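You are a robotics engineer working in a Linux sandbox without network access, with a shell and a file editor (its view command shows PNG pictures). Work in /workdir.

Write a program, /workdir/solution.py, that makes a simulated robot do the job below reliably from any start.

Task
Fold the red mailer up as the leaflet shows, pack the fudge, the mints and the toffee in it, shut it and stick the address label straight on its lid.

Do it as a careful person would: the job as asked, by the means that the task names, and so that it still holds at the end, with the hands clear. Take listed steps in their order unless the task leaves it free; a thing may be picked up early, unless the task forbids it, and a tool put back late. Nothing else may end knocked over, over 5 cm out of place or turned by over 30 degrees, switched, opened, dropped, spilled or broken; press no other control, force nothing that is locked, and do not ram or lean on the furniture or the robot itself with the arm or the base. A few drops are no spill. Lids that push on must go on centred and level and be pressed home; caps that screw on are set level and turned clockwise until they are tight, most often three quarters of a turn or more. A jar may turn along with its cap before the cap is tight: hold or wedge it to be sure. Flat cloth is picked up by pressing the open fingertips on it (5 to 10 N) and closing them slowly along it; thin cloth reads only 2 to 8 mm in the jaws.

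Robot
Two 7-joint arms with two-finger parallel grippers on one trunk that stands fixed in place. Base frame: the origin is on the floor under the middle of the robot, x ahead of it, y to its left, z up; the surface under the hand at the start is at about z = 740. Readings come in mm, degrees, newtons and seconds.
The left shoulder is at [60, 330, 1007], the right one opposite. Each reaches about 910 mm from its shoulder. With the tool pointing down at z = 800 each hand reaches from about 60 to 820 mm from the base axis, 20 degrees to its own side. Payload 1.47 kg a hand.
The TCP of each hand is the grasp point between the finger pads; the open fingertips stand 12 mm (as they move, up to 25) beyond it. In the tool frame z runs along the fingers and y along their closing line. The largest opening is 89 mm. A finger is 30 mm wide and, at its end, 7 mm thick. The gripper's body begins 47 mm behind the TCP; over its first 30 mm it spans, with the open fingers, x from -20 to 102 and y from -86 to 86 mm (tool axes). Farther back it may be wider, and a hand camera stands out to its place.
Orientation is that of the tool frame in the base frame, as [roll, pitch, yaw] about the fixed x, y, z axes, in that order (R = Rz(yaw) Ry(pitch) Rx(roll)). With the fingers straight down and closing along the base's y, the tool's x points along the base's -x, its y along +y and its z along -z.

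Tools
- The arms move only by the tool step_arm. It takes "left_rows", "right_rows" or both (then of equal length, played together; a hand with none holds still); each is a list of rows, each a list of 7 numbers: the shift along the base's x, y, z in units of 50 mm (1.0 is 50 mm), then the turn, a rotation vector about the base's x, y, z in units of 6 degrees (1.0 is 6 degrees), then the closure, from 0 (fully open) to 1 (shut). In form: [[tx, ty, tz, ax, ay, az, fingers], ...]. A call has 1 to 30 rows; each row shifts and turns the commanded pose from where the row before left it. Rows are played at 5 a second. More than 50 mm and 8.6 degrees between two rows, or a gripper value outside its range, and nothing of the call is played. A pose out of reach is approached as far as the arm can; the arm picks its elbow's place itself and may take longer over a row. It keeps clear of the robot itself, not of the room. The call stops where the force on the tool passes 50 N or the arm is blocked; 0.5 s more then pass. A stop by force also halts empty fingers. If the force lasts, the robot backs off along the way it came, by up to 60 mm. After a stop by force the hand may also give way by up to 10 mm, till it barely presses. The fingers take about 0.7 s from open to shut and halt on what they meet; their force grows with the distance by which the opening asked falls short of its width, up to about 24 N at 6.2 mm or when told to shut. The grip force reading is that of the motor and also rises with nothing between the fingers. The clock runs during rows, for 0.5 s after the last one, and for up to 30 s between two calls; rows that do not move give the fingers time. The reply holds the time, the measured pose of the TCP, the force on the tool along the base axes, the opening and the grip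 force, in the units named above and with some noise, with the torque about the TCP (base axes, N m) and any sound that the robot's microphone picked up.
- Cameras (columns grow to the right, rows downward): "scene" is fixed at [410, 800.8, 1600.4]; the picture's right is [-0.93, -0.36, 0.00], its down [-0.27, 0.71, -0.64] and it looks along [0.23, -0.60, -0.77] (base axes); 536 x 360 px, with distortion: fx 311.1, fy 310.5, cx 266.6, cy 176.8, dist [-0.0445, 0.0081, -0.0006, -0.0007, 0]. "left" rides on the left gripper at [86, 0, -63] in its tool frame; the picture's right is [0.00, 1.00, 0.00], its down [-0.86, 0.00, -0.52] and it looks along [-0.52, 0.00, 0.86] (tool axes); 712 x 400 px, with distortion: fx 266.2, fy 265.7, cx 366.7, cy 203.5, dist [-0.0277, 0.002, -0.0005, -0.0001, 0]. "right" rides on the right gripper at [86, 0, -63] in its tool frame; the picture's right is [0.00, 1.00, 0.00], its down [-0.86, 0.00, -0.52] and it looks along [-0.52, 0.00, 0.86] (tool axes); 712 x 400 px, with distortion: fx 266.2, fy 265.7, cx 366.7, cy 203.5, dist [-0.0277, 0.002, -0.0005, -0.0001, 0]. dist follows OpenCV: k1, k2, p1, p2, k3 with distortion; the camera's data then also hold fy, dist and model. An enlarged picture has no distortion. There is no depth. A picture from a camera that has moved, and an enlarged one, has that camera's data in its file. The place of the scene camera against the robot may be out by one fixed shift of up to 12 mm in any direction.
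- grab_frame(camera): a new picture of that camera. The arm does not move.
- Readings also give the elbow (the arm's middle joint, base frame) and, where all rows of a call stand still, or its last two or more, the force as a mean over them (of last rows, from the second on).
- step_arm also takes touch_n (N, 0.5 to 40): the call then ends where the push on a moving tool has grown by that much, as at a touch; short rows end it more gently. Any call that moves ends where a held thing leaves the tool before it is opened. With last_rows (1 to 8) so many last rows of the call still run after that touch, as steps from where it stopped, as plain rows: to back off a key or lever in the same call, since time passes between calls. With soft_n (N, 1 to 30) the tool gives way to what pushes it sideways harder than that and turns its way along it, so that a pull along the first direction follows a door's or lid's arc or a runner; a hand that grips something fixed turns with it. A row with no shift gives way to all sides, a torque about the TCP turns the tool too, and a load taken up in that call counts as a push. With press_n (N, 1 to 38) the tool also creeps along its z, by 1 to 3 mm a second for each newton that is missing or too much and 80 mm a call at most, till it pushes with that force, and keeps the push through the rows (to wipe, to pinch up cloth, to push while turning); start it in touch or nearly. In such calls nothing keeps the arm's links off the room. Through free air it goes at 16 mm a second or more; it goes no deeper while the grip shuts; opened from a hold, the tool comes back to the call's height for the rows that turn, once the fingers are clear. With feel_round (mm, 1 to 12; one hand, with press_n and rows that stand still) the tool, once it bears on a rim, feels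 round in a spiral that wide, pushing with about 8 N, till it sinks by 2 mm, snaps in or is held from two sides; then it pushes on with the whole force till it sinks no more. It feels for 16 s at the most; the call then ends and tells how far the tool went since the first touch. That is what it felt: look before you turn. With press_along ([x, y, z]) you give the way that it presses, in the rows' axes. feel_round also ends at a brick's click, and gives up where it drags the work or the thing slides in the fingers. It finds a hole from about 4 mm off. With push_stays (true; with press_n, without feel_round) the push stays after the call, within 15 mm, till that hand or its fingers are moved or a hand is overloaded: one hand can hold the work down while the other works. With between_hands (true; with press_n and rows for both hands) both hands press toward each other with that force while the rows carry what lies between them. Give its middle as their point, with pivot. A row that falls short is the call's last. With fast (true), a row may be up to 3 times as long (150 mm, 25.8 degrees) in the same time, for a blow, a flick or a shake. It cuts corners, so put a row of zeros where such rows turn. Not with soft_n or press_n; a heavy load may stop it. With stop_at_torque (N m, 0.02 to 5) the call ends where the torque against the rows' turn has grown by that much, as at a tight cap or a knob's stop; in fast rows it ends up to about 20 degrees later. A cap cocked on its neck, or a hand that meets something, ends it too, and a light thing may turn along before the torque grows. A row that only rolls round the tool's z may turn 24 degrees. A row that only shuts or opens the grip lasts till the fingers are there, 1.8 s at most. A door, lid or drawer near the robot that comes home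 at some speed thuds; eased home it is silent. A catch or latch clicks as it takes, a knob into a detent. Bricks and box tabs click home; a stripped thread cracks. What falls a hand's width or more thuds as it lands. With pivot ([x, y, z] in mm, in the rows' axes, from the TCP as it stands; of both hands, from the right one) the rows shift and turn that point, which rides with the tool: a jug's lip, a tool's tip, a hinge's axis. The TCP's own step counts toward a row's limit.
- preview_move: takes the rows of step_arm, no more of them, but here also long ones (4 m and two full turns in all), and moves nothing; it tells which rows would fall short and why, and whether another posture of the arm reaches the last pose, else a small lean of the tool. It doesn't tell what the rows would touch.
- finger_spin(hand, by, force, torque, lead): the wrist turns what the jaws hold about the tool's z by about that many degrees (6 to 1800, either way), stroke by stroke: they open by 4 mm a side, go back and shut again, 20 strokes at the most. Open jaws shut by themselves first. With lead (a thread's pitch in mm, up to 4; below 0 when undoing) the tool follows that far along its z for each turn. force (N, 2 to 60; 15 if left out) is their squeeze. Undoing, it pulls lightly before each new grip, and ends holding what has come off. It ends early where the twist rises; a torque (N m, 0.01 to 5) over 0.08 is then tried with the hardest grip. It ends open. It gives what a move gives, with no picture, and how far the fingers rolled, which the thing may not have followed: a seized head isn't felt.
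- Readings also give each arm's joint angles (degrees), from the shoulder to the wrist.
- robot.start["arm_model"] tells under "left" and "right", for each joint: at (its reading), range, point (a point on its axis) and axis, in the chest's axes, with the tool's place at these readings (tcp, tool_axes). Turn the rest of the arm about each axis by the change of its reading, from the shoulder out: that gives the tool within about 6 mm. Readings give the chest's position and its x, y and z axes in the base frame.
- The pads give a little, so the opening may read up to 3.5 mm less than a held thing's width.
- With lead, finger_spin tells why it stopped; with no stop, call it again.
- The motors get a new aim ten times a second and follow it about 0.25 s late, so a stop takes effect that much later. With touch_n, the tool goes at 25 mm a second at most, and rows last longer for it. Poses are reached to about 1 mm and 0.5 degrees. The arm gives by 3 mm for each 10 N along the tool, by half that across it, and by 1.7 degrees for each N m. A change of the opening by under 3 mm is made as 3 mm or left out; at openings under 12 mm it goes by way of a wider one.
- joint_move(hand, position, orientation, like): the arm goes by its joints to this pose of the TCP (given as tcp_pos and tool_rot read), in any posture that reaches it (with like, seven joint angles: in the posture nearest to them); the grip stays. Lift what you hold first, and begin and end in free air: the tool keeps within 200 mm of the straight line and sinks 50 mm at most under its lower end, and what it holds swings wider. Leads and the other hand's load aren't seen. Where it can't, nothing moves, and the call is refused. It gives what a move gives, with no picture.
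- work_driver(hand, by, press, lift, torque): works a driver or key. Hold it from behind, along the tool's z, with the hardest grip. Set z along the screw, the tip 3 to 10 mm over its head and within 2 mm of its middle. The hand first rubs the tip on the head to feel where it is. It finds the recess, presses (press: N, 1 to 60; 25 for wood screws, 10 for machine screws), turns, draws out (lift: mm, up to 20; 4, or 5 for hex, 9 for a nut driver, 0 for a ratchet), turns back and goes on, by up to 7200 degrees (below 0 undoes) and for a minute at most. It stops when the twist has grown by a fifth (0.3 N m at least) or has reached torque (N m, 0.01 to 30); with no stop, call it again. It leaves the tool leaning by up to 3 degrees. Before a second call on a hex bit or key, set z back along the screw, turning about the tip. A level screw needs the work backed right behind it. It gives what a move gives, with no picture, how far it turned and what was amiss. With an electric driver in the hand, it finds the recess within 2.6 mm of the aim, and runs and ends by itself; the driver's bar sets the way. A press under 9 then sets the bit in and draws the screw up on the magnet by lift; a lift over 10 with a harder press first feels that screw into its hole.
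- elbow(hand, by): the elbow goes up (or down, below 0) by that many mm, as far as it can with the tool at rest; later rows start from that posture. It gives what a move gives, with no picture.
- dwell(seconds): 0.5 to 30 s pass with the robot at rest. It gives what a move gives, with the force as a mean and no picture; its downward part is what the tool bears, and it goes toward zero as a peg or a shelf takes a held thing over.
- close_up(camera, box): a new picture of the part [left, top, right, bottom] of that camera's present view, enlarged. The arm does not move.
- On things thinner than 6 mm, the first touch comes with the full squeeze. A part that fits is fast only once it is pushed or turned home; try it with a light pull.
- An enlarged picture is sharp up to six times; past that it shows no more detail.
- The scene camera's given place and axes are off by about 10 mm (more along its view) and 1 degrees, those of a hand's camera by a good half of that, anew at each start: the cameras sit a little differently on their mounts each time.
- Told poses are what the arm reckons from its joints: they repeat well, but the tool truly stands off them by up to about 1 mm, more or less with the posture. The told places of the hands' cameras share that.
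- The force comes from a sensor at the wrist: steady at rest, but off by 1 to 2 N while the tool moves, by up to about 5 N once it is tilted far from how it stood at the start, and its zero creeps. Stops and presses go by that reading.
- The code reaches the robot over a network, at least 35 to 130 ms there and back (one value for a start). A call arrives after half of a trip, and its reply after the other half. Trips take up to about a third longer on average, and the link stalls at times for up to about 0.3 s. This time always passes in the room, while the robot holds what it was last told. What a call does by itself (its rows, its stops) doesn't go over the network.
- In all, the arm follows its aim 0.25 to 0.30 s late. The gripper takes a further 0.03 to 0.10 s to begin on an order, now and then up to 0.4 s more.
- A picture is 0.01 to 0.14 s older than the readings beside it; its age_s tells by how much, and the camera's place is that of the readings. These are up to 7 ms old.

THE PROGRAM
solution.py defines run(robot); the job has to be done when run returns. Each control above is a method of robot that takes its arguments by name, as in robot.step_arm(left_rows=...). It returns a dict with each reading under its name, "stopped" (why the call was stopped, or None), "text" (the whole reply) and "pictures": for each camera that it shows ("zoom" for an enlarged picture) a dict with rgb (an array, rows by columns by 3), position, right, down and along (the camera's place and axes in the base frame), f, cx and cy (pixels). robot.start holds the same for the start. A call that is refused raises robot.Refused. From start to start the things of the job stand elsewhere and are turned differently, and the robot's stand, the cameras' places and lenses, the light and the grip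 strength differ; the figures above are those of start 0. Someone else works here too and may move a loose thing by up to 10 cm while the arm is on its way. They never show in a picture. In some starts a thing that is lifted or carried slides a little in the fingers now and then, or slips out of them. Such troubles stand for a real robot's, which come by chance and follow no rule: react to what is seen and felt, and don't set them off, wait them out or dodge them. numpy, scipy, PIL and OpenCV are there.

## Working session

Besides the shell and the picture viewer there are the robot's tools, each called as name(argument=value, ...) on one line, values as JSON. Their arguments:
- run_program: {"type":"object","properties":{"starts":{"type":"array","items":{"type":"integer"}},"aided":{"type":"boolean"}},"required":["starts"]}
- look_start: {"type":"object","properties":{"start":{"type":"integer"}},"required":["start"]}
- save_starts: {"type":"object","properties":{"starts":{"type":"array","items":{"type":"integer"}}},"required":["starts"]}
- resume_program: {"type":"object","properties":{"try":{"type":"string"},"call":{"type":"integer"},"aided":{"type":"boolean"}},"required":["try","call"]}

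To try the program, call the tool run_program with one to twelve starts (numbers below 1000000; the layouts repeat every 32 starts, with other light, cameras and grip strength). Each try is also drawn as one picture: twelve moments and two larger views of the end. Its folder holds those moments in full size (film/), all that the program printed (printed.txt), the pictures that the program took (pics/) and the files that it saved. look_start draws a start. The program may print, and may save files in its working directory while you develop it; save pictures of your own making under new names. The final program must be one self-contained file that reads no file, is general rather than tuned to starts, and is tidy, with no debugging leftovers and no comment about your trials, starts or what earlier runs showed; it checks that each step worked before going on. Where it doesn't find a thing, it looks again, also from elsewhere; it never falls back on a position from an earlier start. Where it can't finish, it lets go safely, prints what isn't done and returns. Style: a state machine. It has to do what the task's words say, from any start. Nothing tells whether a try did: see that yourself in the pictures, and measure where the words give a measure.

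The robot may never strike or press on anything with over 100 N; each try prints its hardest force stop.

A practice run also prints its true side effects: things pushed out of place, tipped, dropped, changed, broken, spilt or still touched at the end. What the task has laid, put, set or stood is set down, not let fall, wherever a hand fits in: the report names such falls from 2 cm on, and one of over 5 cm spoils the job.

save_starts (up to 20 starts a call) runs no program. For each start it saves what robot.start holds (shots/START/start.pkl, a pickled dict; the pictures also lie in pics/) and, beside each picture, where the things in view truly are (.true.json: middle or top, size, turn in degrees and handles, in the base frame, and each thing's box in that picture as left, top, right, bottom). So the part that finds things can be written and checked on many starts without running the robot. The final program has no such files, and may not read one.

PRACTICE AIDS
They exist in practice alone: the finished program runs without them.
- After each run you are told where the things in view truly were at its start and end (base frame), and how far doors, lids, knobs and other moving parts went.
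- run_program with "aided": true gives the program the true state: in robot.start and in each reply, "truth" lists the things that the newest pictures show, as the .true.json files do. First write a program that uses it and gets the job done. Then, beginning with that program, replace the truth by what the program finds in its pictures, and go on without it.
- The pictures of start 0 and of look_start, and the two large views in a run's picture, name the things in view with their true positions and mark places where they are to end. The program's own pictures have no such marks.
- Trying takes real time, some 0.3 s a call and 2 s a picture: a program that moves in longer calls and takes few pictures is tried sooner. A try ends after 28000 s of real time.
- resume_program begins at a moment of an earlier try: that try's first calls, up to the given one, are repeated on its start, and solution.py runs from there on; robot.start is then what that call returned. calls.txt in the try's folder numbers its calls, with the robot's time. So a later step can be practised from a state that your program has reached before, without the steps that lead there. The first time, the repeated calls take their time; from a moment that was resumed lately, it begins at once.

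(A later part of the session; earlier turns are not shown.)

```bash
cd /workdir && cat src/c_model.py src/d_sight.py
```

```text
# ------------------------------------------------------------------ shapes of the things

CARD = 2.7
SWEETS = {"fudge": np.array([90, 50, 19]), "mints": np.array([75, 48, 18]), "toffee": np.array([90, 48, 19])}
LABEL, LABEL_HEIGHT, STAND = (64, 92), 70.0, np.array([92, 104, 72])

Face = namedtuple("Face", "rim skin")


def outline(corners, mirrored=True):
    """Points a few mm apart round a polygon; of a mirrored one only a half is given."""
    corners = np.array(corners + ([(-a, b) for a, b in corners[::-1]] if mirrored else []), float)
    return np.vstack([np.linspace(a, b, max(1, int(np.linalg.norm(b - a) / 6)), endpoint=False)
                      for a, b in zip(corners, np.roll(corners, -1, 0))])


# Each panel's outline is given along its crease and away from it.
OUTLINES = {
    "base": outline([(103.2, -59), (103.2, 59)]),
    "front": outline([(99.8, 0), (99.8, 57.8), (11.5, 57.8), (8, 51), (3, 47.8)]),
    "back": outline([(99.8, 0), (99.8, 58.3)]),
    "lid": outline([(91.5, 0), (91.5, 114.3)]),
    "flap": outline([(87, 0), (87, 33), (83, 43), (75, 49.5), (66, 51.5)]),
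    "ear": outline([(3, 0), (56, 0), (53.5, 31), (40, 54.7), (3, 54.7)], False),
    "wing": outline([(1.5, 0), (8, 16), (17, 26.5), (27.5, 35.3), (52, 48.7), (91, 48.7), (108, 0)], False),
    "outer": outline([(60, 0), (60, 58)]),
    "top": outline([(56.5, 0), (56.5, 6.8)]),
    "inner": outline([(55.8, 0), (53, 56.3)]),
}
CREASES = ["front", "back", "lid", "flap"] + [f"{hand} {part}" for hand in HANDS for part in (
    "front ear", "back ear", "wing", "outer", "top", "inner")]


def side_wall(hand, outer, top, inner):
    return {f"{hand} outer": outer, f"{hand} top": top, f"{hand} inner": inner}


def frame_of(state):
    return Frame(state["x"], state["y"], state["yaw"])


def mailer_faces(state):
    """The mailer's panels, for its place and the angles of its creases."""
    frame, faces = frame_of(state), []
    length, depth, up = frame.axes.T

    def panel(crease, kind, origin, along, away, normal):
        c, s = cosd(state.get(crease, 0)), sind(state.get(crease, 0))
        away, normal = c * away + s * normal, c * normal - s * away
        faces.append(Face(origin + OUTLINES[kind] @ [along, away], normal * CARD / 2))
        return origin, away, normal

    middle = frame.origin + up * CARD / 2
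    panel("base", "base", middle, length, depth, up)
    front = panel("front", "front", middle - 59 * depth, length, -depth, up)
    back = panel("back", "back", middle + 59 * depth, length, depth, up)
    lid = panel("lid", "lid", back[0] + 58.3 * back[1], length, *back[1:])
    panel("flap", "flap", lid[0] + 114.3 * lid[1], length, *lid[1:])
    for hand in HANDS:
        out = SIDE[hand] * length
        for part, kind, (origin, away, normal), half in (
                ("front ear", "ear", front, 99.8), ("back ear", "ear", back, 99.8), ("wing", "wing", lid, 91.5)):
            panel(f"{hand} {part}", kind, origin + half * out, away, out, normal)
        link = middle, out, up
        for kind, width in (("outer", 103.2), ("top", 58), ("inner", 6.8)):
            link = panel(f"{hand} {kind}", kind, link[0] + width * link[1], depth, *link[1:])
    return faces


def block_faces(state, size):
    """The faces of a block that stands on the table."""
    frame = frame_of(state)
    low = np.array([(-1, -1, 0), (1, -1, 0), (1, 1, 0), (-1, 1, 0)]) * size / 2
    high = low + [0, 0, size[2]]
    sides = [[low[k - 1], low[k], high[k], high[k - 1]] for k in range(4)]
    return [Face(frame.world(rim), np.zeros(3)) for rim in [high] + sides]


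def label_faces(state):
    rim = outline([(LABEL[0] / 2, -LABEL[1] / 2), (LABEL[0] / 2, LABEL[1] / 2)])
    return [Face(frame_of(state).world(np.c_[rim, np.full(len(rim), state["z"])]), np.zeros(3))]


# ------------------------------------------------------------------ sight

# Ranges of hue, saturation and value.
COLOURS = {
    "red": ((-15, 13), (0.38, 1), (0.15, 1)),
    "fudge": ((14, 33), (0.3, 1), (0.15, 0.97)),
    "toffee": ((35, 58), (0.5, 1), (0.35, 1)),
    "mints": ((152, 200), (0.22, 1), (0.2, 1)),
    "table": ((66, 140), (0.11, 0.55), (0.1, 1)),
    "white": ((-90, 270), (0, 0.17), (0.45, 1)),
    "dark": ((-90, 270), (0, 0.4), (0, 0.33)),
    "sunlit": ((57, 140), (0.05, 0.55), (0.9, 1)),
}
REDNESS, WHITENESS = (1, -1, 0), (0, 0, 1)


class View:
    """A picture of a hand's camera. `mount` corrects the camera's told place (mm) and axes (degrees)."""

    def __init__(self, picture, mount):
        self.picture, self.mount = picture, mount
        self.rgb = np.asarray(picture["rgb"], np.float32)
        self.hsv = cv2.cvtColor(cv2.GaussianBlur(self.rgb, (3, 3), 0.6) / 255, cv2.COLOR_RGB2HSV)
        self.hsv[..., 0] = (self.hsv[..., 0] + 90) % 360 - 90
        self.told = np.array([picture[axis] for axis in ("right", "down", "along")], float).T

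    def position(self):
        return np.asarray(self.picture["position"], float) + self.told @ self.mount[:3]

    def project(self, points):
        picture = self.picture
        rays = (points - self.position()) @ (self.told @ turn(*self.mount[3:]))
        x, y = np.clip(np.moveaxis(rays[..., :2] / np.maximum(rays[..., 2:], 1), -1, 0), -2.2, 2.2)
        k1, k2, p1, p2, k3 = picture.get("dist", np.zeros(5))
        r2 = x * x + y * y
        scale = 1 + r2 * (k1 + r2 * (k2 + r2 * k3))
        return np.stack([picture["cx"] + picture["f"] * (x * scale + 2 * p1 * x * y + p2 * (r2 + 2 * x * x)),
                         picture["cy"] + picture.get("fy", picture["f"])
                         * (y * scale + p1 * (r2 + 2 * y * y) + 2 * p2 * x * y)], -1)

    def mask(self, colour):
        low, high = np.array(COLOURS[colour], float).T
        return cv2.inRange(self.hsv, low, high * 1.001).astype(np.float32) / 255

    def rims(self, faces):
        """The rim of each face in the picture, on the side of the card that the camera sees."""
        position = self.position()
        rims = [face.rim + face.skin * np.sign(face.skin @ (position - face.rim[0])) for face in faces]
        return np.split(self.project(np.vstack(rims)), np.cumsum([len(rim) for rim in rims])[:-1])

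    def silhouette(self, rims):
        image = np.zeros(self.rgb.shape[:2], np.uint8)
        for rim in rims:
            cv2.fillPoly(image, [np.int32(rim * 16)], 1, shift=4)
        return image

    def edges(self, faces, colour, tint, reach):
        """Points of the shape's silhouette, their outward normals and the picture's edge next to each."""
        rims = self.rims(faces)
        inside, pixels = self.silhouette(rims).astype(np.float32), np.vstack(rims)
        tangents = np.vstack([np.roll(rim, -1, 0) - np.roll(rim, 1, 0) for rim in rims])
        normals = tangents[:, ::-1] * [1, -1] / np.maximum(np.linalg.norm(tangents, axis=1), 1e-6)[:, None]
        sides = sample(inside, pixels[:, None] + normals[:, None] * np.array([-3, -1.5, 1.5, 3])[:, None], np.nan)
        outward = sides @ [1, 1, -1, -1]
        chosen = np.flatnonzero(np.abs(outward) > 1.6)
        if not len(chosen):
            return chosen, normals[:0], pixels[:0], np.zeros(0, bool)
        pixels, normals = pixels[chosen], normals[chosen] * np.sign(outward[chosen])[:, None]
        steps = np.arange(-reach - 2, reach + 2.1, 0.5)
        lines = pixels[:, None] + normals[:, None] * steps[:, None]
        level = sample(self.rgb @ np.float32(tint), lines, np.nan)
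        within = sample(self.mask(colour), lines)
        drop = np.nan_to_num(level[:, 2:-6] + level[:, 3:-5] - level[:, 5:-3] - level[:, 6:-2])
        steps = steps[4:-4]
        best = (drop * (within[:, :-8] - within[:, 8:] > 0.5) / (1 + (steps / reach) ** 2)).argmax(1)
        near = np.maximum(drop, 0) ** 2 * (np.abs(steps - steps[best, None]) < 1.1)
        found = (drop[np.arange(len(best)), best] > 25) & (best > 0) & (best < len(steps) - 1)
        return chosen, normals, pixels + normals * (near @ steps / (near.sum(1) + 1e-9))[:, None], found


def sample(image, pixels, beyond=0.0):
    return cv2.remap(image, pixels.astype(np.float32), None, cv2.INTER_LINEAR, borderValue=beyond)


def fit_edges(views, faces_of, state, spreads, colour="red", tint=REDNESS, reaches=(10, 6, 4, 3, 3)):
    """Adjust the named values of a state, each known to about its spread, till the shape's silhouette lies on
    the edges in the views. Also tells how much of the silhouette was met, and how well each value is known."""
    names, spread = list(spreads), np.array(list(spreads.values()), float)
    start = np.array([state[name] for name in names], float)
    values = start.copy()

    def misses(trial):
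        faces = faces_of({**state, **dict(zip(names, trial))})
        return np.concatenate([((np.vstack(view.rims(faces))[chosen] - edge) * normals).sum(1)[found]
                               for view, (chosen, normals, edge, found) in zip(views, edges)])

    for reach in reaches:
        edges = [view.edges(faces_of({**state, **dict(zip(names, values))}), colour, tint, reach) for view in views]
        miss = misses(values)
        slopes = np.array([misses(values + 0.05 * unit) - miss for unit in np.eye(len(names))]).T / 0.05
        change = np.zeros(len(names))
        for _ in range(5):
            weighted = slopes.T / (1 + ((miss + slopes @ change) / (0.25 * reach)) ** 2)
            normal = weighted @ slopes + np.diag(4 / spread ** 2)
            change = -np.linalg.solve(normal, weighted @ miss + 4 * (values - start) / spread ** 2)
        values += change
    met = np.sum(np.abs(misses(values)) < 1.5) / max(30, sum(len(edge[0]) for edge in edges))
    doubt = dict(zip(names, 2 * np.sqrt(np.diag(np.linalg.inv(normal)))))
    return {**state, **dict(zip(names, values))}, met, doubt


class Match:
    """Tells how well a shape covers what has its colour in some views while it leaves the table free."""

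    def __init__(self, views, faces_of, colour, against=("table",), otherwise=0.15):
        self.views, self.faces_of = views, faces_of
        self.weights = [(1 + otherwise) * view.mask(colour) - otherwise
                        - (1 - otherwise) * sum(view.mask(other) for other in against) for view in views]

    def __call__(self, state):
        faces = self.faces_of(state)
        return sum(cv2.sumElems(cv2.multiply(weight, view.silhouette(view.rims(faces)), dtype=cv2.CV_32F))[0]
                   for view, weight in zip(self.views, self.weights))

    def share(self, state):
        """The score for each pixel of the shape that is in view, 1 at best."""
        faces = self.faces_of(state)
        return self(state) / max(150, sum(int(view.silhouette(view.rims(faces)).sum()) for view in self.views))

    def climb(self, state, steps, halvings=3, gain=0):
        """Step the named values up and down, ever more finely, as long as the score grows by the gain."""
        best = self(state)
        for scale in 0.5 ** np.arange(halvings + 1):
            for _ in range(12):
                before = best
                for name, step in steps.items():
                    for trial in ({**state, name: state[name] + sign * step * scale} for sign in (1, -1)):
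                        score = self(trial)
                        if score > best + gain * scale:
                            state, best = trial, score
                            break
                if best == before:
                    break
        return state


CELL = 4.0
GRID = np.stack(np.meshgrid(np.arange(180, 1080, CELL), np.arange(-720, 720, CELL), indexing="ij"), -1)


def from_above(views, colours, height=0.0):
    """For each view, a map of where it shows these colours at this height; NaN where it doesn't see."""
    points = np.dstack([GRID, np.full(GRID.shape[:2], TABLE + height)])
    return np.array([sample(sum(view.mask(colour) for colour in colours), view.project(points), np.nan)
                     for view in views])


def agreed(maps):
    """The share of the views of each cell that show the colour there."""
    return np.nansum(maps, 0) / np.maximum(1, np.isfinite(maps).sum(0))


def blobs(mask):
    """The points of each patch of a map, the largest first."""
    count, labels = cv2.connectedComponents(cv2.morphologyEx(np.uint8(mask), cv2.MORPH_OPEN, np.ones((2, 2))))
    return sorted((GRID[labels == k] for k in range(1, count)), key=len, reverse=True)


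def find_blank(views):
    """The flat mailer, from the largest red patch on the table."""
    patches = blobs(agreed(from_above(views, ["red"], CARD)) > 0.45)
    if not patches or len(patches[0]) * CELL ** 2 < 50000:
        return None
    match, flat = Match(views, mailer_faces, "red"), dict.fromkeys(CREASES, 0.0)

    def turned(yaw):
        x, y, _ = Frame(*patches[0].mean(0), yaw).world([0, -62, 0])
        return {**flat, "x": x, "y": y, "yaw": yaw}

    return match.climb(max(map(turned, range(-180, 180, 10)), key=match), {"x": 12, "y": 12, "yaw": 4}, 2)


def fit_mailer(views, state, choices):
    """The mailer near where it was, and how much of its outline the views bear out.

    Each of the choices lists the settings that some creases may have by now.
    """
    match = Match(views, mailer_faces, "red", otherwise=0.7)
    for step in (16, 4):
        for settings in choices:
            likely = sorted(({**state, **setting} for setting in settings), key=match)[-3:]
            state = max((match.climb(trial, dict.fromkeys(settings[0], 8), 1, 60) for trial in likely), key=match)
        state = match.climb(state, {"x": step, "y": step, "yaw": step / 2.5}, 2)
    changed = [crease for settings in choices for crease in settings[0]]
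    spreads = {"x": 8, "y": 8, "yaw": 4, **{crease: 6 if crease in changed else 3 for crease in CREASES}}
    return fit_edges(views, mailer_faces, state, spreads)[:2]


def calibrate(views, mounts, blank):
    """Find how the cameras truly sit on the hands, from views of the flat mailer from several sides."""
    names = [(hand, k) for hand in HANDS for k in range(6)]

    def faces_of(state):
        for hand, k in names:
            mounts[hand][k] = state[hand, k]
        return mailer_faces(state)

    state = {**blank, **{(hand, k): mounts[hand][k] for hand, k in names}}
    spreads = {"x": 20, "y": 20, "yaw": 5, **{(hand, k): 8 if k < 3 else 1 for hand, k in names}}
    state, met, _ = fit_edges(views, faces_of, state, spreads, reaches=(16, 12, 8, 5, 3, 3, 2))
    faces_of(state)
    return {name: state[name] for name in blank}, met


def find_table_edge(views):
    """The table's near edge as x = a + b y, from views that look back over it."""
    top = agreed(from_above(views, ["table", "sunlit", "red"])).clip(0, 1)
    columns = np.abs(GRID[0, :, 1]) < 330
    rise = np.maximum(0, top[3:] + top[2:-1] - top[1:-2] - top[:-3])[:100, columns]
    xs, ys = GRID[1:101, 0, 0] + CELL / 2, GRID[0, columns, 1]
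    lines = np.stack(np.meshgrid(np.arange(xs[0], xs[-1]), np.arange(-0.15, 0.15, 0.004)), -1).reshape(-1, 2)
    rows = (lines[:, :1] + lines[:, 1:] * ys - xs[0]) / CELL
    cells = np.dstack([np.broadcast_to(np.arange(len(ys)), rows.shape), rows])
    scores = sample(rise.astype(np.float32), cells).mean(1)
    return lines[scores.argmax()] if scores.max() > 0.4 else None


def on_table(edge):
    depth = GRID[..., 0] - edge[0] - edge[1] * GRID[..., 1]
    return (depth > 5) & (depth < 640) & (np.abs(GRID[..., 1]) < 600)


def fit_sweet(views, name, guesses):
    """The best of the guesses at a sweet's place, refined; None if no sweet is to be seen there."""
    match = Match(views, lambda state: block_faces(state, SWEETS[name]), name)
    if not guesses:
        return None
    state = max(({**guess, "yaw": guess["yaw"] + yaw} for guess in guesses for yaw in range(0, 180, 20)), key=match)
    state = match.climb(state, {"x": 6, "y": 6, "yaw": 8})
    return state if match.share(state) > 0.2 else None


def find_sweet(views, name, where):
    """A sweet, from the patches of its colour in the given part of the table."""
    shown = agreed(from_above(views, [name], SWEETS[name][2] - 4))
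    patches = [patch for patch in blobs((shown > 0.3) & where)[:3] if len(patch) * CELL ** 2 > 600]
    return fit_sweet(views, name, [dict(zip("xy", patch.mean(0)), yaw=0) for patch in patches])


def fit_label(views, guess):
    """The label near the guess, with its v pointing away from the robot; None if it isn't there."""
    match = Match(views, label_faces, "white", against=("table", "dark"))
    match.weights = [cv2.morphologyEx(weight, cv2.MORPH_CLOSE, np.ones((5, 5))) for weight in match.weights]
    state = max(({**guess, "yaw": guess["yaw"] + yaw} for yaw in range(0, 180, 20)), key=match)
    state = match.climb(state, {"x": 8, "y": 8, "yaw": 8}, 2)
    state, met, _ = fit_edges(views, label_faces, state, {"x": 8, "y": 8, "yaw": 8, "z": 2}, "white", WHITENESS,
                              (5, 3, 3))
    state["yaw"] = wrap(state["yaw"] + 90, 180) - 90
    return state if met > 0.35 and match.share(state) > 0.5 else None


def find_label(views, where):
    """The label, which lies on a dark stand."""
    white = agreed(from_above(views, ["white"], LABEL_HEIGHT))
    dark = agreed(from_above(views, ["dark"], 20)) * where
    score = (cv2.blur(white, (15, 15)) - cv2.blur(white, (41, 41))) * np.minimum(0.15, cv2.blur(dark, (31, 31)))
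    x, y = GRID.reshape(-1, 2)[(score * where).argmax()]
    return fit_label(views, {"x": x, "y": y, "z": LABEL_HEIGHT, "yaw": -90})


def find_easel(views, blank, where):
    """The corners of the largest patch, other than the mailer, in which hardly a view shows the table."""
    free = np.uint8(agreed(from_above(views, ["table", "sunlit", "mints", "toffee"])) > 0.3)
    for face in mailer_faces(blank):
        cv2.fillPoly(free, [np.int32((face.rim[:, 1::-1] - GRID[0, 0, ::-1]) / CELL + 0.5)], 1)
    patches = blobs(cv2.morphologyEx(np.uint8(where & (free == 0)), cv2.MORPH_OPEN, np.ones((9, 9))))
    if not patches or len(patches[0]) * CELL ** 2 < 20000:
        return None
    return cv2.convexHull(np.float32(patches[0]))[:, 0]
```

```bash
cd /workdir && cat src/e_paths.py src/f_plan.py; cat tail_dev.py; cat ed.py; cat fits.py; cat dry.py
```

```text
# ------------------------------------------------------------------ hand paths, in the mailer's frame

SURVEY = [at(230, 380, 340, tool(-90, 0, -10), OPEN), at(230, 450, 320, tool(180), OPEN),
          at(200, 520, 300, tool(90), OPEN)]
SEARCH = [at(330, 600, 330, tool(-90, 0, -25), OPEN), at(380, 430, 340, tool(90), OPEN)]
REST = at(280, 400, 320, tool(0), OPEN)
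WATCH = at(190, 0, 210, tool(0, 20), OPEN)
WATCH_HIGH = at(210, 0, 290, tool(0, 25), OPEN)
OVERHANG = -70.0
DRAGGER = at(90, 0, 10, tool(0, 8))
FINGER = np.array([[i * x, j * y, z] for x, y, z in [(15, 6.5, 0), (15, 6.5, -25), (9, 13, -8.5), (9, 13, -25)]
                   for i in (1, -1) for j in (1, -1)])


def against(point, normal, axes):
    """Shut fingers that just touch the card whose middle plane has this point and outward normal."""
    normal = np.array(normal, float)
    return Pose(point + normal * (CARD / 2 - (FINGER @ axes.T @ normal).min()), axes, 0.0)


def seesaw(edge, tilt):
    """Open fingers astride the table's edge; tilting them down on the overhang lifts the lid."""
    return swung(at(40, edge + 7, 0, tool(180), OPEN), np.array([0, edge - 8, 0]), turn(x=tilt))


LIFTER = tool(90, 45)
UNDER_LID = [at(150, 215, 170, LIFTER), at(120, 222, 108, LIFTER), at(70, 222, 62, LIFTER)]
LID_ARC = [at(70, v, z, LIFTER) for v, z in
           ((196, 114), (156, 142), (108, 157), (68, 160), (34, 155), (8, 148), (-17, 138))]
BESIDE_LID = at(175, 196, 114, LIFTER)
ON_SIDE_PANEL = [at(190, 0, 70, tool(-90, 25)), at(190, 0, 10, tool(-90, 25))]
ON_FLOOR = [at(u, v, z, tool(-90, 15, -10)) for u, v, z in ((60, -15, 90), (45, -5, 20), (45, 21, 11))]


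def on_wall(end, angle, radius):
    """The point of the outer face of the front (end -1) or back (end 1) wall, folded by this angle."""
    return np.array([0, end * (59 + radius * cosd(angle) + 1.4 * sind(angle)),
                     1.4 + radius * sind(angle) - 1.4 * cosd(angle)])


def overfold(end, angle, radius=50):
    """Fingertips on a wall that is folded past upright; beyond 160 degrees they go straight down."""
    u, behind, camera = (40, 13.5, 90) if end > 0 else (45, 5, 0)
    tip = on_wall(end, min(angle, 160), radius) + [u, end * behind, 1 - 0.85 * max(0, angle - 160)]
    return Pose(tip, tool(camera), 0.0)


def overfold_angle(end, tip):
    """How far a wall is folded when the fingertips on it are here."""
    return 180 - math.degrees(math.atan2(tip[2] - 3.9, 59 - end * tip[1] + (13.5 if end > 0 else 5)))


BACK_WALL_DOWN = LID_ARC + [at(40, 47, 46, tool(90))]
BACK_WALL_FREE = [overfold(1, angle, 54) for angle in (150, 135, 120, 105)] + [
    at(u, v, z, tool(90)) for u, v, z in ((60, 110, 60), (120, 125, 130), (200, 110, 150))]


def on_front(angle, radius, past, squeeze):
    """Shut fingers that reach `past` beyond a point of the front wall; they straighten as the wall rises."""
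    lean, camera = ramp(angle, [65, 100], [25, 0]), ramp(angle, [70, 120], [90, 0])
    along, ahead = np.array([0, -sind(lean), cosd(lean)]), np.array([0, cosd(lean), sind(lean)])
    thickness = 15 * sind(camera) + 6.5 * cosd(camera)
    return Pose(on_wall(-1, angle, radius) + [45, 0, 0] - past * along - (thickness - squeeze) * ahead,
                tool(camera, 0, -lean), 0.0)


TO_FRONT = [shifted(on_front(0, 58, 15, -10), 30, -15, 100), on_front(0, 58, 15, -10)]
SCOOP = [on_front(angle, 58, 15, ramp(angle, [0, 4, 25, 45], [4, 7, 7, 4]))
         for angle in (0, 4, 8, 12, 20, 30, 40, 50, 60)]
FRONT_WALL_UP = [on_front(angle, ramp(angle, [65, 110], [43, 50]), 0, 0) for angle in range(70, 131, 10)]
FRONT_WALL_FREE = [overfold(-1, angle) for angle in (150, 135, 120, 105, 90)] + [
    at(45, -90, 60, tool(0)), at(90, -90, 120, tool(0))]
ASTRIDE_FRONT = [at(80, -63, 110, tool(0, 20), 36), at(50, -61, 21, tool(0, 20), 36)]
GRIP_FRONT = at(50, -59, 20, tool(0, 20))


def on_ear(end, angle):
    """Shut fingers behind the front (end -1) or back (end 1) ear, folded by this angle."""
    if end > 0:
        axes = tool(-90, ramp(angle, [40, 90, 130, 170], [52, 32, 16, 8]),
                    ramp(angle, [60, 100, 170], [-10, -15, -23]))
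        radius, z = ramp(angle, [0, 60, 120], [42, 36, 34]), ramp(angle, [40, 110], [13, 15])
    else:
        axes, radius, z = tool(-90, ramp(angle, [60, 130], [20, 10])), 36, 12
    c, s = cosd(angle), sind(angle)
    return against([99.8 + radius * c, end * (60 - radius * s), z], [s, end * c, 0], axes)


def ear_fold(end):
    """The way to an ear, its fold far past square so that it stays square, and the way off it."""
    first, last = on_ear(end, -55 if end > 0 else -62), on_ear(end, 80)
    approach = [shifted(first, 45, 5, 110), shifted(first, 20, 5, 15)] if end > 0 else [shifted(first, 20, 0, 75)]
    return (approach + [first], [on_ear(end, angle) for angle in (*range(-30, 170, 15), 176)],
            [on_ear(end, angle) for angle in (160, 140, 120, 100, 80)]
            + [shifted(last, 25, 0, 10), shifted(last, 45, -30 if end > 0 else 0, 85)])


def wing_fold():
    """The same for a wing of the upright lid."""
    def on_wing(angle):
        return shifted(on_ear(1, angle), -8.3, -1, 105)

    first, last = on_wing(-35), on_wing(75)
    return ([shifted(first, 45, 5, 20), first],
            [on_wing(angle) for angle in (*range(-20, 170, 15), 176)],
            [on_wing(angle) for angle in (160, 140, 120, 100, 75)] + [shifted(last, 25), shifted(last, 60, -20, 20)])


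BEHIND_LID = [at(u, v, z, tool(-90, 45)) for u, v, z in ((190, 120, 135), (85, 120, 115), (85, 63, 115))]


def under_side(angle):
    """Shut fingers under the far end of a side panel that is raised by this angle."""
    c, s = cosd(angle), sind(angle)
    below = ramp(angle, [45, 90], [9, 12])
    return at(103.2 + 106 * c + below * s, -15, 1.4 + 106 * s - below * c, tool(-90, ramp(angle, [45, 90], [45, 8])))


def roll(u, z):
    """The inner finger's edge at u, z; the outer finger stays outside the wall."""
    return at(u + 31, -12, z, tool(-90, 0, -6), 62)


def astride_side(u, z, gap, v=22):
    return at(u, v, z, tool(-90, 0, -40), gap)


TO_SIDE = [shifted(under_side(10), 50, 0, 50), shifted(under_side(10), 35, 0, -1)]
UNDER_SIDE = [shifted(under_side(10), z=-1), under_side(15), under_side(25)]
SIDE_UP = [under_side(angle) for angle in (35, 45, 55, 65, 75, 85, 90)] + [roll(112, 106)]
SIDE_OVER = [roll(u, z) for u, z in ((100, 105), (85, 101), (72, 92), (62, 80), (56, 66), (54, 45))] + [
    astride_side(86, 30, 62)]
SIDE_IN = [astride_side(90, 31, 45), astride_side(96, 32, 28), astride_side(99.8, 33, 15)]
OFF_SIDE = [astride_side(99.8, 30, 26), astride_side(99.8, 80, 26, -20), at(110, -40, 130, tool(-90, 0, -10), 26)]

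PACKER = tool(-90, 0, -10)
SPREAD = [at(0, 3, z, PACKER, gap) for z, gap in ((90, 0), (15, 0), (15, 14), (9, 30), (9, 46), (9, 62), (9, 50), (100, 50))]
ASTRIDE_FLAP = [at(35, 59, 255, tool(0, 20), 50), at(10, 59, 183, tool(0, 20), 50)]
BACKSTOP = [at(u, v, z, tool(90, 42, 25), 50) for u, v, z in ((190, 100, 120), (50, 100, 45), (10, 79, 36))]


def flap_crease(lid):
    return np.array([0, 59 - 114.3 * sind(lid), 59.7 + 114.3 * cosd(lid)])


def kink(lid, flap, down=2):
    """The pinched flap, turned about its crease."""
    rotation = turn(x=lid + flap)
    return Pose(flap_crease(lid) + rotation @ [10, 0, 9] - [0, 0, down], rotation @ tool(0, 20), 0.0)


def on_flap(lid, flap):
    """Shut fingers on the flap's edge and, once it points down, on its outer face."""
    angle = lid + flap
    along, normal = np.array([0, -sind(angle), cosd(angle)]), np.array([0, cosd(angle), sind(angle)])
    spot = 51.4 * along + [0, 4.4, -0.9] if angle < 90 else 32 * along + [0, -15, 1.1]
    return Pose(flap_crease(lid) + CARD / 2 * normal + spot, tool(90, 10), 0.0)


def tuck(lid=0, flap=10):
    """The flap is creased and led behind the front wall; the finger backs off before it rises."""
    turns = [(lid, angle) for angle in (flap, 20, 30, 45, 60, 75, 88) if flap <= angle < 90 - lid] or [(lid, flap)]
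    turns += [pair for pair in ((15, 92), (30, 95), (45, 100), (52, 108), (55, 116), (59, 119), (63, 120), (67, 121),
                                (71, 122), (73, 123)) if pair[0] > lid]
    way = [on_flap(*pair) for pair in turns]
    return [shifted(way[0], z=20)] + way + [shifted(way[-1], v=-21)]


OFF_FLAP = [shifted(tuck()[-1], v=-15), shifted(tuck()[-1], v=-15, z=70), at(0, -25, 135, tool(90, 10))]
ON_LID = [at(0, -30, 100, tool(90, 10)), at(0, -35, 52, tool(90, 10))]
LID_TOP, LABEL_SPOT = 59.5, 20.0
OVER_LABEL = at(0, -10, 190, tool(-90, 0, -20), OPEN)
SMOOTHER = tool(90, 25, 10)


def label_pick(axes):
    """In the label's frame: the open jaws go round its free end and shut so that it bends at its first fold."""
    fold = np.array([0, -15.3, LABEL_HEIGHT])
    pinch = fold + 15 * np.array([0, -cosd(45), sind(45)])
    return [at(0, -75, 130, axes, 26), at(0, -65, LABEL_HEIGHT + 0.5, axes, 26),
            at(0, -33, LABEL_HEIGHT + 0.5, axes, 26), Pose(pinch, axes, 0.0)]


def label_lay(axes, side):
    """The hanging label meets the lid with its far end and is laid down towards the front."""
    return [at(LABEL_SPOT * side, v, LID_TOP + z, axes) for v, z in
            ((-2, 90), (-2, 64), (-8, 52), (-17, 38), (-24, 24), (-28, 14))]


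# ------------------------------------------------------------------ room on the table

def hand_points(gap):
    """Points on the outside of fingers, gripper, camera and wrist, in the tool's axes from the fingertips."""
    half, reach, gaps = gap / 2, finger_reach(gap), [0, 30, 60, OPEN]
    knuckle = np.array([13, half + 15, -44])
    elbow = np.array([13, ramp(gap, gaps, [54, 67, 80, 89]), ramp(gap, gaps, [-43, -50, -60, -72]) - reach])
    both = [(15, half, 0), (15, half + 7, 0), (9, half + 13, -10), knuckle, (knuckle + elbow) / 2, elbow,
            (31, 52, -75), (31, 52, -140)] + [(x, y, z) for x, y in ((48, 20), (20, 48)) for z in (-190, -250, -310)]
    one = [(-60, 21, -105), (-60, 21, -150), (75, 20, -90), (100, 20, -88), (116, 20, -118)]
    points = np.array(both + [(-x, y, z) for x, y, z in both] + one, float)
    return np.vstack([points, points * [1, -1, 1]])


def swept(poses):
    """Points on the hand all along its way."""
    return np.vstack([pose.tip + hand_points(pose.gap) @ pose.axes.T for pose in densely(poses, 20, 10)])


class Obstacle:
    """A thing with a convex footprint, which may lean away from the robot."""

    def __init__(self, corners, height, lean=0.0):
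        self.corners, self.height, self.lean = cv2.convexHull(np.float32(corners))[:, 0], height, lean
        sides = np.roll(self.corners, -1, 0) - self.corners
        self.normals = sides[:, ::-1] * [1, -1] / np.linalg.norm(sides, axis=1)[:, None]

    def distances(self, points):
        z = points[..., 2] - TABLE
        flat = points[..., :2] - self.lean * z[..., None] * [1, 0]
        return np.maximum((flat @ self.normals.T - (self.corners * self.normals).sum(1)).max(-1), z - self.height)


def block(state, size):
    return Obstacle(block_faces(state, size)[0].rim[:, :2], size[2])


def room(points, obstacles):
    """How far the points keep from the obstacles."""
    return min((float(obstacle.distances(points).min()) for obstacle in obstacles), default=999.0)


def pinch(clearance, enough=25):
    """A cost that grows as the clearance gets scarce."""
    return max(0.0, enough - clearance) ** 2


def square(x, y):
    return Frame(x, y, -90)


def frames_along(route, step=15, twist=4):
    frames = [route[0]]
    for a, b in zip(route, route[1:]):
        shift, angle = a.offset(b)
        count = math.ceil(max(shift / step, angle / twist))
        frames += [Frame(a.x + (b.x - a.x) * t, a.y + (b.y - a.y) * t, a.yaw + wrap(b.yaw - a.yaw) * t)
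                   for t in np.arange(1, count + 1) / max(count, 1)]
    return frames


def mailer_swept(state, route):
    """Points on the mailer all along its way over the table."""
    rim = frame_of(state).local(np.vstack([face.rim[::3] for face in mailer_faces(state)]))
    return np.vstack([frame.world(rim) for frame in frames_along(route)])


def joined(*ways):
    return [pose for way in ways for pose in way]


# What one hand sweeps at the table's edge, and what either hand sweeps later on, in the mailer's frame.
LID_WORK = swept([WATCH] + UNDER_LID + LID_ARC[:1] + [BESIDE_LID] + BACK_WALL_DOWN + BACK_WALL_FREE)
BOX_WORK = np.vstack([swept([WATCH] + way) for way in (
    joined(*ear_fold(1), *ear_fold(-1), BEHIND_LID), TO_SIDE + UNDER_SIDE + SIDE_UP, joined(*wing_fold()))])


def work_points(frame, points, hands=HANDS):
    return np.vstack([frame.world(points * [SIDE[hand], 1, 1]) for hand in hands])


def work_places(edge, fixed):
    """Where the walls are raised, with the front wall over the table's edge, and where the rest is done."""
    flat = np.vstack([face.rim[::2] for face in mailer_faces({"x": 0, "y": 0, "yaw": 0})]) - [0, 0, TABLE]
    lateral = np.arange(-110, 111, 10.0)

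    def first_cost(frame):
        lid = max(room(work_points(frame, LID_WORK, [hand]), fixed) for hand in HANDS)
        return pinch(room(frame.world(flat), fixed)) + pinch(lid) + (frame.y / 8) ** 2

    first = min((square(edge[0] + edge[1] * y - OVERHANG, y) for y in lateral), key=first_cost)

    def second_cost(frame):
        cramped = pinch(frame.x - abs(frame.y), 415) / 16 + (frame.y / 10) ** 2
        shift = frame.offset(first)[0]
        return pinch(room(work_points(frame, BOX_WORK), fixed)) + cramped + 40 * (shift > 1) + shift / 10

    return first, min((square(x, y) for x in np.arange(first.x, max(first.x, 470) + 1, 15) for y in lateral),
                      key=second_cost)


def drag_route(state, goal, edge, fixed, loose):
    """Shift, turn, shift: the way of the mailer that keeps best off the other things and on the table."""
    start = frame_of(state)
    angle = start.offset(goal)[1]
    routes = [[start, goal]] * (angle <= 45) + [
        [start, Frame(*(spot - Frame(0, 0, start.yaw).world([0, 40, 0]))[:2], start.yaw),
         Frame(*(spot - Frame(0, 0, goal.yaw).world([0, 40, 0]))[:2], goal.yaw), goal]
        for spot in [start.world([0, 40, 0])] + [np.array([edge[0] + x, y, 0]) for x in range(120, 281, 40)
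                                                 for y in range(-160, 161, 40)]]

    def cost(route):
        points = mailer_swept(state, route)
        nearest = min(frame.world([(0, -10, 0), (0, 55, 0)])[:, 0].min() for frame in frames_along(route))
        return (3 * pinch(room(points, fixed)) + sum(60 * (room(points, [thing]) < 8) for thing in loose)
                + pinch(nearest - edge[0], 55) + pinch(points[:, 0].min(), 170)
                + sum(a.offset(b)[0] for a, b in zip(route, route[1:])) / 5)

    return min(routes, key=cost)


def stretch(state):
    """How far a thing lies from the nearer shoulder."""
    return math.hypot(state["x"] - 60, abs(state["y"]) - 330)


def slide_way(state, goal):
    """Shut fingers on top of a sweet take it along."""
    axes = tool(math.copysign(90, state["y"]), -ramp(stretch(state), [600, 830], [0, 35]))
    return [Pose(np.array([spot["x"], spot["y"], TABLE + z]), axes, 0.0)
            for spot, z in ((state, 110), (state, 22), (goal, 22), (goal, 110))]


def grasps(state, size):
    """The ways to take a sweet by its narrow sides, from either end."""
    return [Frame(state["x"], state["y"], state["yaw"] + quarter).place(
        [at(0, 0, z, PACKER, size[1] + 22) for z in (120, 30, 5.5)]) for quarter in (-90, 90)]


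def parking_place(state, size, busy, others, tall, edge):
    """The nearest place to slide a sweet to where it is clear of the busy points and can be gripped."""
    busy, rim = busy[busy[:, 2] < TABLE + size[2] + 20], outline([(size[0] / 2, -size[1] / 2), size[:2] / 2])
    rim = frame_of(state).world(np.c_[rim, np.zeros(len(rim))])
    least = min(5, room(rim, others + tall))

    def cost(goal):
        shift = np.array([goal["x"] - state["x"], goal["y"] - state["y"], 0])
        path = np.vstack([rim + shift * t for t in np.linspace(0, 1, 8)])
        return (3 * pinch(room(path, others + tall), least) + pinch(room(busy, [block(goal, size)]), 18)
                + pinch(max(room(swept(way), others + tall) for way in grasps(goal, size)), 15)
                + pinch(room(swept(slide_way(state, goal)), tall), 10) + np.linalg.norm(shift) / 10
                + pinch(goal["x"] - edge[0], 50) + pinch(530 - abs(goal["y"]), 0) + pinch(620 - stretch(goal), 0))

    return min(({**state, "x": state["x"] + far * cosd(way), "y": state["y"] + far * sind(way)}
                for far in (25, 50, 80, 110, 150, 200, 250) for way in range(0, 360, 30)), key=cost)




# ================================================================== development harness
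import pickle, base64, time, traceback, zlib
np.set_printoptions(suppress=True, linewidth=200, precision=1)
TN = {"front": "front wall", "back": "back wall", "lid": "lid", "flap": "tuck flap"}
for _h in HANDS:
    TN.update({f"{_h} front ear": f"{_h} front ear", f"{_h} back ear": f"{_h} back ear", f"{_h} wing": f"{_h} lid wing",
               f"{_h} outer": f"{_h} outer wall", f"{_h} top": f"{_h} wall top", f"{_h} inner": f"{_h} inner wall"})
def _short(c): return c.replace("left ", "L").replace("right ", "R").replace("front ear", "fe").replace("back ear", "be")
class Proxy:
    def __init__(s, robot, n):
        s.r, s.n, s.start, s.Refused, s.T, s.now, s.clock = robot, n, dict(robot.start), robot.Refused, {}, {}, robot.start["clock"]
        s.log = open("log.txt", "w"); s.job = None
    def __getattr__(s, name):
        def call(**k):
            import sys
            f = sys._getframe(1); where = []
            while f:
                if f.f_code.co_name not in ("play", "move", "follow", "run", "wrapped", "<listcomp>", "<module>", "<lambda>") and "self" in f.f_locals and isinstance(f.f_locals["self"], (Cell, Hands)):
                    where.append(f"{f.f_code.co_name}:{f.f_lineno}")
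                f = f.f_back
            s.n += 1
            try: r = getattr(s.r, name)(**k)
            except s.Refused as e:
                print(s.n, "REFUSED", name, e, file=s.log, flush=True); raise
            s.clock = r.get("clock", s.clock)
            for t in r.get("truth", []): s.T[t["name"]] = s.now[t["name"]] = t
            line = f"{s.n} {s.clock:.0f}s {name[:5]} {' '.join(where[::-1])}"
            if name != "grab_frame":
                for h in HANDS:
                    if h + "_rows" in k or k.get("hand") == h:
                        F = s.job.frame if s.job.box else ROOM; a = Rotation.from_euler("xyz", r[h + "_tool_rot"], degrees=True).as_matrix(); g = r[h + "_finger_gap"]
                        line += f" |{h[0]} {F.local(np.array(r[h + '_tcp_pos']) + a[:, 2] * finger_reach(min(g, 88.7))).round()} F{(F.axes.T @ np.array(r.get(h + '_mean force', r[h + '_force']))).round()} g{g:.1f}" + (" q" + str(np.array(r[h + "_joint angles"]).round().astype(int)).replace("  ", " ") if r["stopped"] else "")
                notes = [l for l in r["text"].split("\n") if not l.startswith(("left_", "right_", "chest", "clock", "left joints", "right joints")) and "changed by as much" not in l and "stops so far" not in l]
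                if notes: line += " NOTE " + " / ".join(x[:150] for x in notes)
            else: line += " " + k["camera"]
            print(line, file=s.log, flush=True)
            return r
        return call
_fit = fit_mailer
def fit_mailer(views, state, choices):
    out = _fit(views, state, choices); MET.append(int(100 * out[1])); FITS.append((JOB[0].robot.n, len(views), dict(state), choices, (dict(out[0]), out[1]), dict(JOB[0].robot.now))); return out
MET, FITS, JOB = [], [], []
KEEP = ("mounts", "box", "edge", "easel", "label", "sweets", "packed", "unsure", "places", "labelled", "done", "visits")
def report(job):
    P = job.robot; o = ""
    if job.box and MET:
        b = job.box; t = P.now.get("red mailer"); o += f" met{MET} ({b['x']:.0f},{b['y']:.0f},{b['yaw']:.0f})"
        if t: o += f" err({b['x'] - t['centre'][0]:.0f},{b['y'] - t['centre'][1]:.0f},{wrap(b['yaw'] - t['yaw']):.0f})"
        for c in CREASES:
            t = P.now.get("red mailer " + TN[c]); v = t and t["now"]
            if abs(b[c] - SHOWN.get(c, (0, 0))[0]) > 5 or (t and abs(v - SHOWN.get(c, (0, 0))[1]) > 5):
                o += f" {_short(c)}={b[c]:.0f}" + (f"/{v:.0f}" if t else ""); SHOWN[c] = (b[c], v if t else b[c])
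    MET.clear(); P.now.clear(); return o
SHOWN = {}
def run(robot):
    saved = pickle.loads(zlib.decompress(base64.b64decode(RESUME))) if RESUME else None
    P = Proxy(robot, saved["n"] if saved else 0)
    if saved: P.start["arm_model"], P.start["chest position"] = saved["model"]
    job = P.job = Job(P); JOB[:] = [job]; snaps = {}
    if saved:
        for k in KEEP:
            if k in saved["job"]: setattr(job, k, saved["job"][k])
        if job.places: job.places = [Frame(*p) for p in job.places]
        job.hands.aim = {h: Pose(*p) for h, p in saved["aim"].items()}
    for name in [n for n, f in vars(Job).items() if callable(f)]:
        def wrapit(name, f):
            def wrapped(*a, **k):
                if name == "decide":
                    d = {k: getattr(job, k) for k in KEEP if hasattr(job, k)}
                    if d["places"]: d["places"] = [(p.x, p.y, p.yaw) for p in d["places"]]
                    snaps[P.n] = pickle.dumps(dict(n=P.n, job=d, aim={h: tuple(p) for h, p in job.hands.aim.items()}, model=(P.start["arm_model"], P.start["chest position"])))
                    pickle.dump(snaps, open("snaps.pkl", "wb")); pickle.dump(FITS, open("fits.pkl", "wb"))
                    o = report(job)
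                    if o: print("   ", o)
                    if STOP and STOP in job.done or sum(job.visits[g[0]] > MOST for g in job.goals()): return None
                elif name in STATES:
                    o = report(job)
                    if o: print("   ", o)
                    print(f"{P.n} {P.clock:.0f}s {name}")
                return f(*a, **k)
            wrapped.__name__ = name
            return wrapped
        if name == "decide" or name in STATES: setattr(job, name, wrapit(name, getattr(job, name)))
    try:
        if saved: job.watch()
        job.run()
    except Exception: print(traceback.format_exc()[-900:])
    print("end", P.n, P.clock, report(job))
STATES = "survey clear_table place_blank lift_lid crease_back crease_front fold_ears fold_side pack fold_wing shut_lid stick_label recover".split()
def edit(f,*pairs):
    p='/workdir/'+('src/' if f[1]=='_' else '')+f; s=open(p).read()
    for a,b in zip(pairs[::2],pairs[1::2]):
        assert s.count(a)==1,(s.count(a),a)
        s=s.replace(a,b)
    open(p,'w').write(s)
"""fits.py RUNglob [first] : refit saved mailer fits against truth"""
import sys,glob,pickle,json,dev,time
from PIL import Image
exec(dev.core())
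exec(''.join(l for l in open('tail_dev.py').read().split('class Proxy')[0]))
def load(f):
    p=json.load(open(f[:-4]+'.json')); p['rgb']=np.asarray(Image.open(f).convert('RGB')); return p
def grabs(d):
    ns=[int(l.split()[0]) for l in open(d+'/log.txt') if ' grab_ ' in l or ' close ' in l]
    fs=[f for f in sorted(glob.glob(d+'/pics/*.png'),key=lambda f:int(f.split('/')[-1].split('_')[0])) if '/000_' not in f]
    if len(fs)!=len(ns): print('!! pics',len(fs),'grabs',len(ns))
    return dict(zip(ns,fs))
def mounts(d):
    s=pickle.load(open(d+'/snaps.pkl','rb')); return pickle.loads(s[max(s)])['job']['mounts']
def cases(pat):
    for d in sorted(glob.glob('runs/'+pat)):
        G,M=grabs(d),mounts(d)
        for n,k,state,choices,out,T in pickle.load(open(d+'/fits.pkl','rb')):
            ns=sorted(x for x in G if x<=n)[-k:]
            if ns[-1]!=n: continue
            yield d,n,[View(load(G[x]),M['left' if 'left' in G[x] else 'right']) for x in ns],state,choices,out,T
def tr(T): return {c:T['red mailer '+TN[c]]['now'] for c in CREASES if 'red mailer '+TN[c] in T}
def show(b,T,lim=7):
    t=T.get('red mailer'); o=f"err({b['x']-t['centre'][0]:.0f},{b['y']-t['centre'][1]:.0f},{wrap(b['yaw']-t['yaw']):.0f})" if t else ''
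    return o+''.join(f" {_short(c)}={b[c]:.0f}/{v:.0f}" for c,v in tr(T).items() if abs(b[c]-v)>lim)
def overlay(views,b,sc=1):
    ims=[]
    for v in views:
        im=cv2.resize(np.uint8(v.rgb),None,fx=sc,fy=sc,interpolation=cv2.INTER_CUBIC)
        for r in v.rims(mailer_faces(b)): cv2.polylines(im,[np.int32(((r+.5)*sc-.5)*16)],True,(255,255,0),1,cv2.LINE_AA,4)
        ims.append(im)
    return np.hstack(ims)
"""kinematic dry run with ideal sight: dry.py starts..."""
import os,sys,pickle,dev,time,traceback
src=dev.core(); exec(compile(src,'core','exec')); open('/tmp/core.py','w').write(src)
L=pickle.load(open('layouts.pkl','rb'))
LN={}; V=os.environ.get('V')
def stack():
    f=sys._getframe(2); o=[]
    while f: o.append(f.f_code.co_name); LN[f.f_code.co_name]=f.f_lineno; f=f.f_back
    return o
STATES="survey clear_table place_blank lift_lid crease_back crease_front fold_ears fold_side pack fold_wing shut_lid stick_label recover check finish".split()
class Fake:
    class Refused(Exception): pass
    def __init__(s,n):
        s.start=pickle.load(open(f'shots/{n}/start.pkl','rb')); s.st=dict(s.start,stopped=None,text=''); s.arms={h:Arm(s.start,h) for h in HANDS}
        s.n=s.rep=s.last=0; s.bad={}; s.held={h:0 for h in HANDS}
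    def note(s,k,v,S):
        k=[x for x in S if x in STATES][-1]+':'+k; s.bad[k]=min(s.bad.get(k,99),round(v))
    def step_arm(s,**k):
        s.n+=1; S=stack(); s.st['text']='heard: click'; s.st['stopped']=None
        for h in HANDS:
            rows=k.get(h+'_rows')
            if not rows: continue
            n=len(rows); p=np.array(s.st[h+'_tcp_pos'],float); R=Rotation.from_euler('xyz',s.st[h+'_tool_rot'],degrees=True).as_matrix(); q=np.array([s.st[h+'_joint angles']]); arm=s.arms[h]
            for r in rows:
                assert np.linalg.norm(r[:3])<=1.001 and np.linalg.norm(r[3:6])*6<=8.61,r
                p=p+50*np.array(r[:3]); R=turn(*(6*np.array(r[3:6])))@R; g=OPEN*(1-r[6]); pose=Pose(p+R[:,2]*finger_reach(g),R,g)
                for _ in range(4): q,e,_=arm.step(q,pose)
                if e[0]>1.5:
                    if V and s.last!=s.n: print(h,[f'{x}:{LN[x]}' for x in S[2:-2]],q[0].round(),p.round()); s.last=s.n
                    s.note(h[0]+'reach',-e[0],S)
                if JOB.easel is not None:
                    c=room(pose.tip+hand_points(g)@R.T,JOB.fixed()[:1] if 'stick_label' in S else JOB.fixed()+([] if 'slide_aside' in S or 'pack' in S else JOB.loose()))
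                    if c<3: s.note(h[0]+'room',c,S)
            if g>1: s.held[h]=0
            elif 'grip' in S: s.held[h]=2.7
            elif 'pick' in S: s.held[h]=49
            s.st[h+'_tcp_pos']=list(p); s.st[h+'_tool_rot']=list(Rotation.from_matrix(R).as_euler('xyz',degrees=True)); s.st[h+'_finger_gap']=max(g,s.held[h]); s.st[h+'_joint angles']=list(q[0])
        s.st['clock']+=n*.2+.6
        return dict(s.st)
    def joint_move(s,hand,position,orientation,like):
        s.rep+=1; V=='2' and print('  repose',hand,stack()[2:-2],np.round(s.st[hand+'_joint angles']),np.round(like)); s.st['clock']+=5; s.st[hand+'_tcp_pos']=position; s.st[hand+'_tool_rot']=orientation; s.st[hand+'_joint angles']=like; return dict(s.st)
Cell.view=lambda self,hand:None
for n in map(int,sys.argv[1:]):
    box,edge,easel,sw,lab=L[n]; sw={k:dict(v) for k,v in sw.items()}
    find_blank=lambda v:box; calibrate=lambda v,m,b:(dict(b),1); find_table_edge=lambda v:edge; find_easel=lambda *a:easel; find_label=lambda *a:lab
    def find_sweet(v,name,where):
        f=sys._getframe(1)
        if f.f_code.co_name=='slide_aside': return None
        if f.f_code.co_name=='pack': return dict(JOB.sweets[name])
        return dict(JOB.sweets.get(name,sw[name]))
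    def fit_mailer(v,state,choices):
        state=dict(state)
        for c in choices:
            if len(c[0])>1 or list(c[0].values())==[90]: state.update(c[0])
            else: state.update({k:{70:48,110:90,0:-30}[c[-1][k]] for k in c[0]})
        return state,1
    t=time.time(); F=Fake(n); JOB=Job(F)
    try: JOB.run()
    except Exception: print(traceback.format_exc()[-700:])
    print(n,'calls',F.n,'clock',round(F.st['clock']),'reposes',F.rep,'B',round(JOB.places[1].x),round(JOB.places[1].y),F.bad,f'{time.time()-t:.0f}s',flush=True)
```

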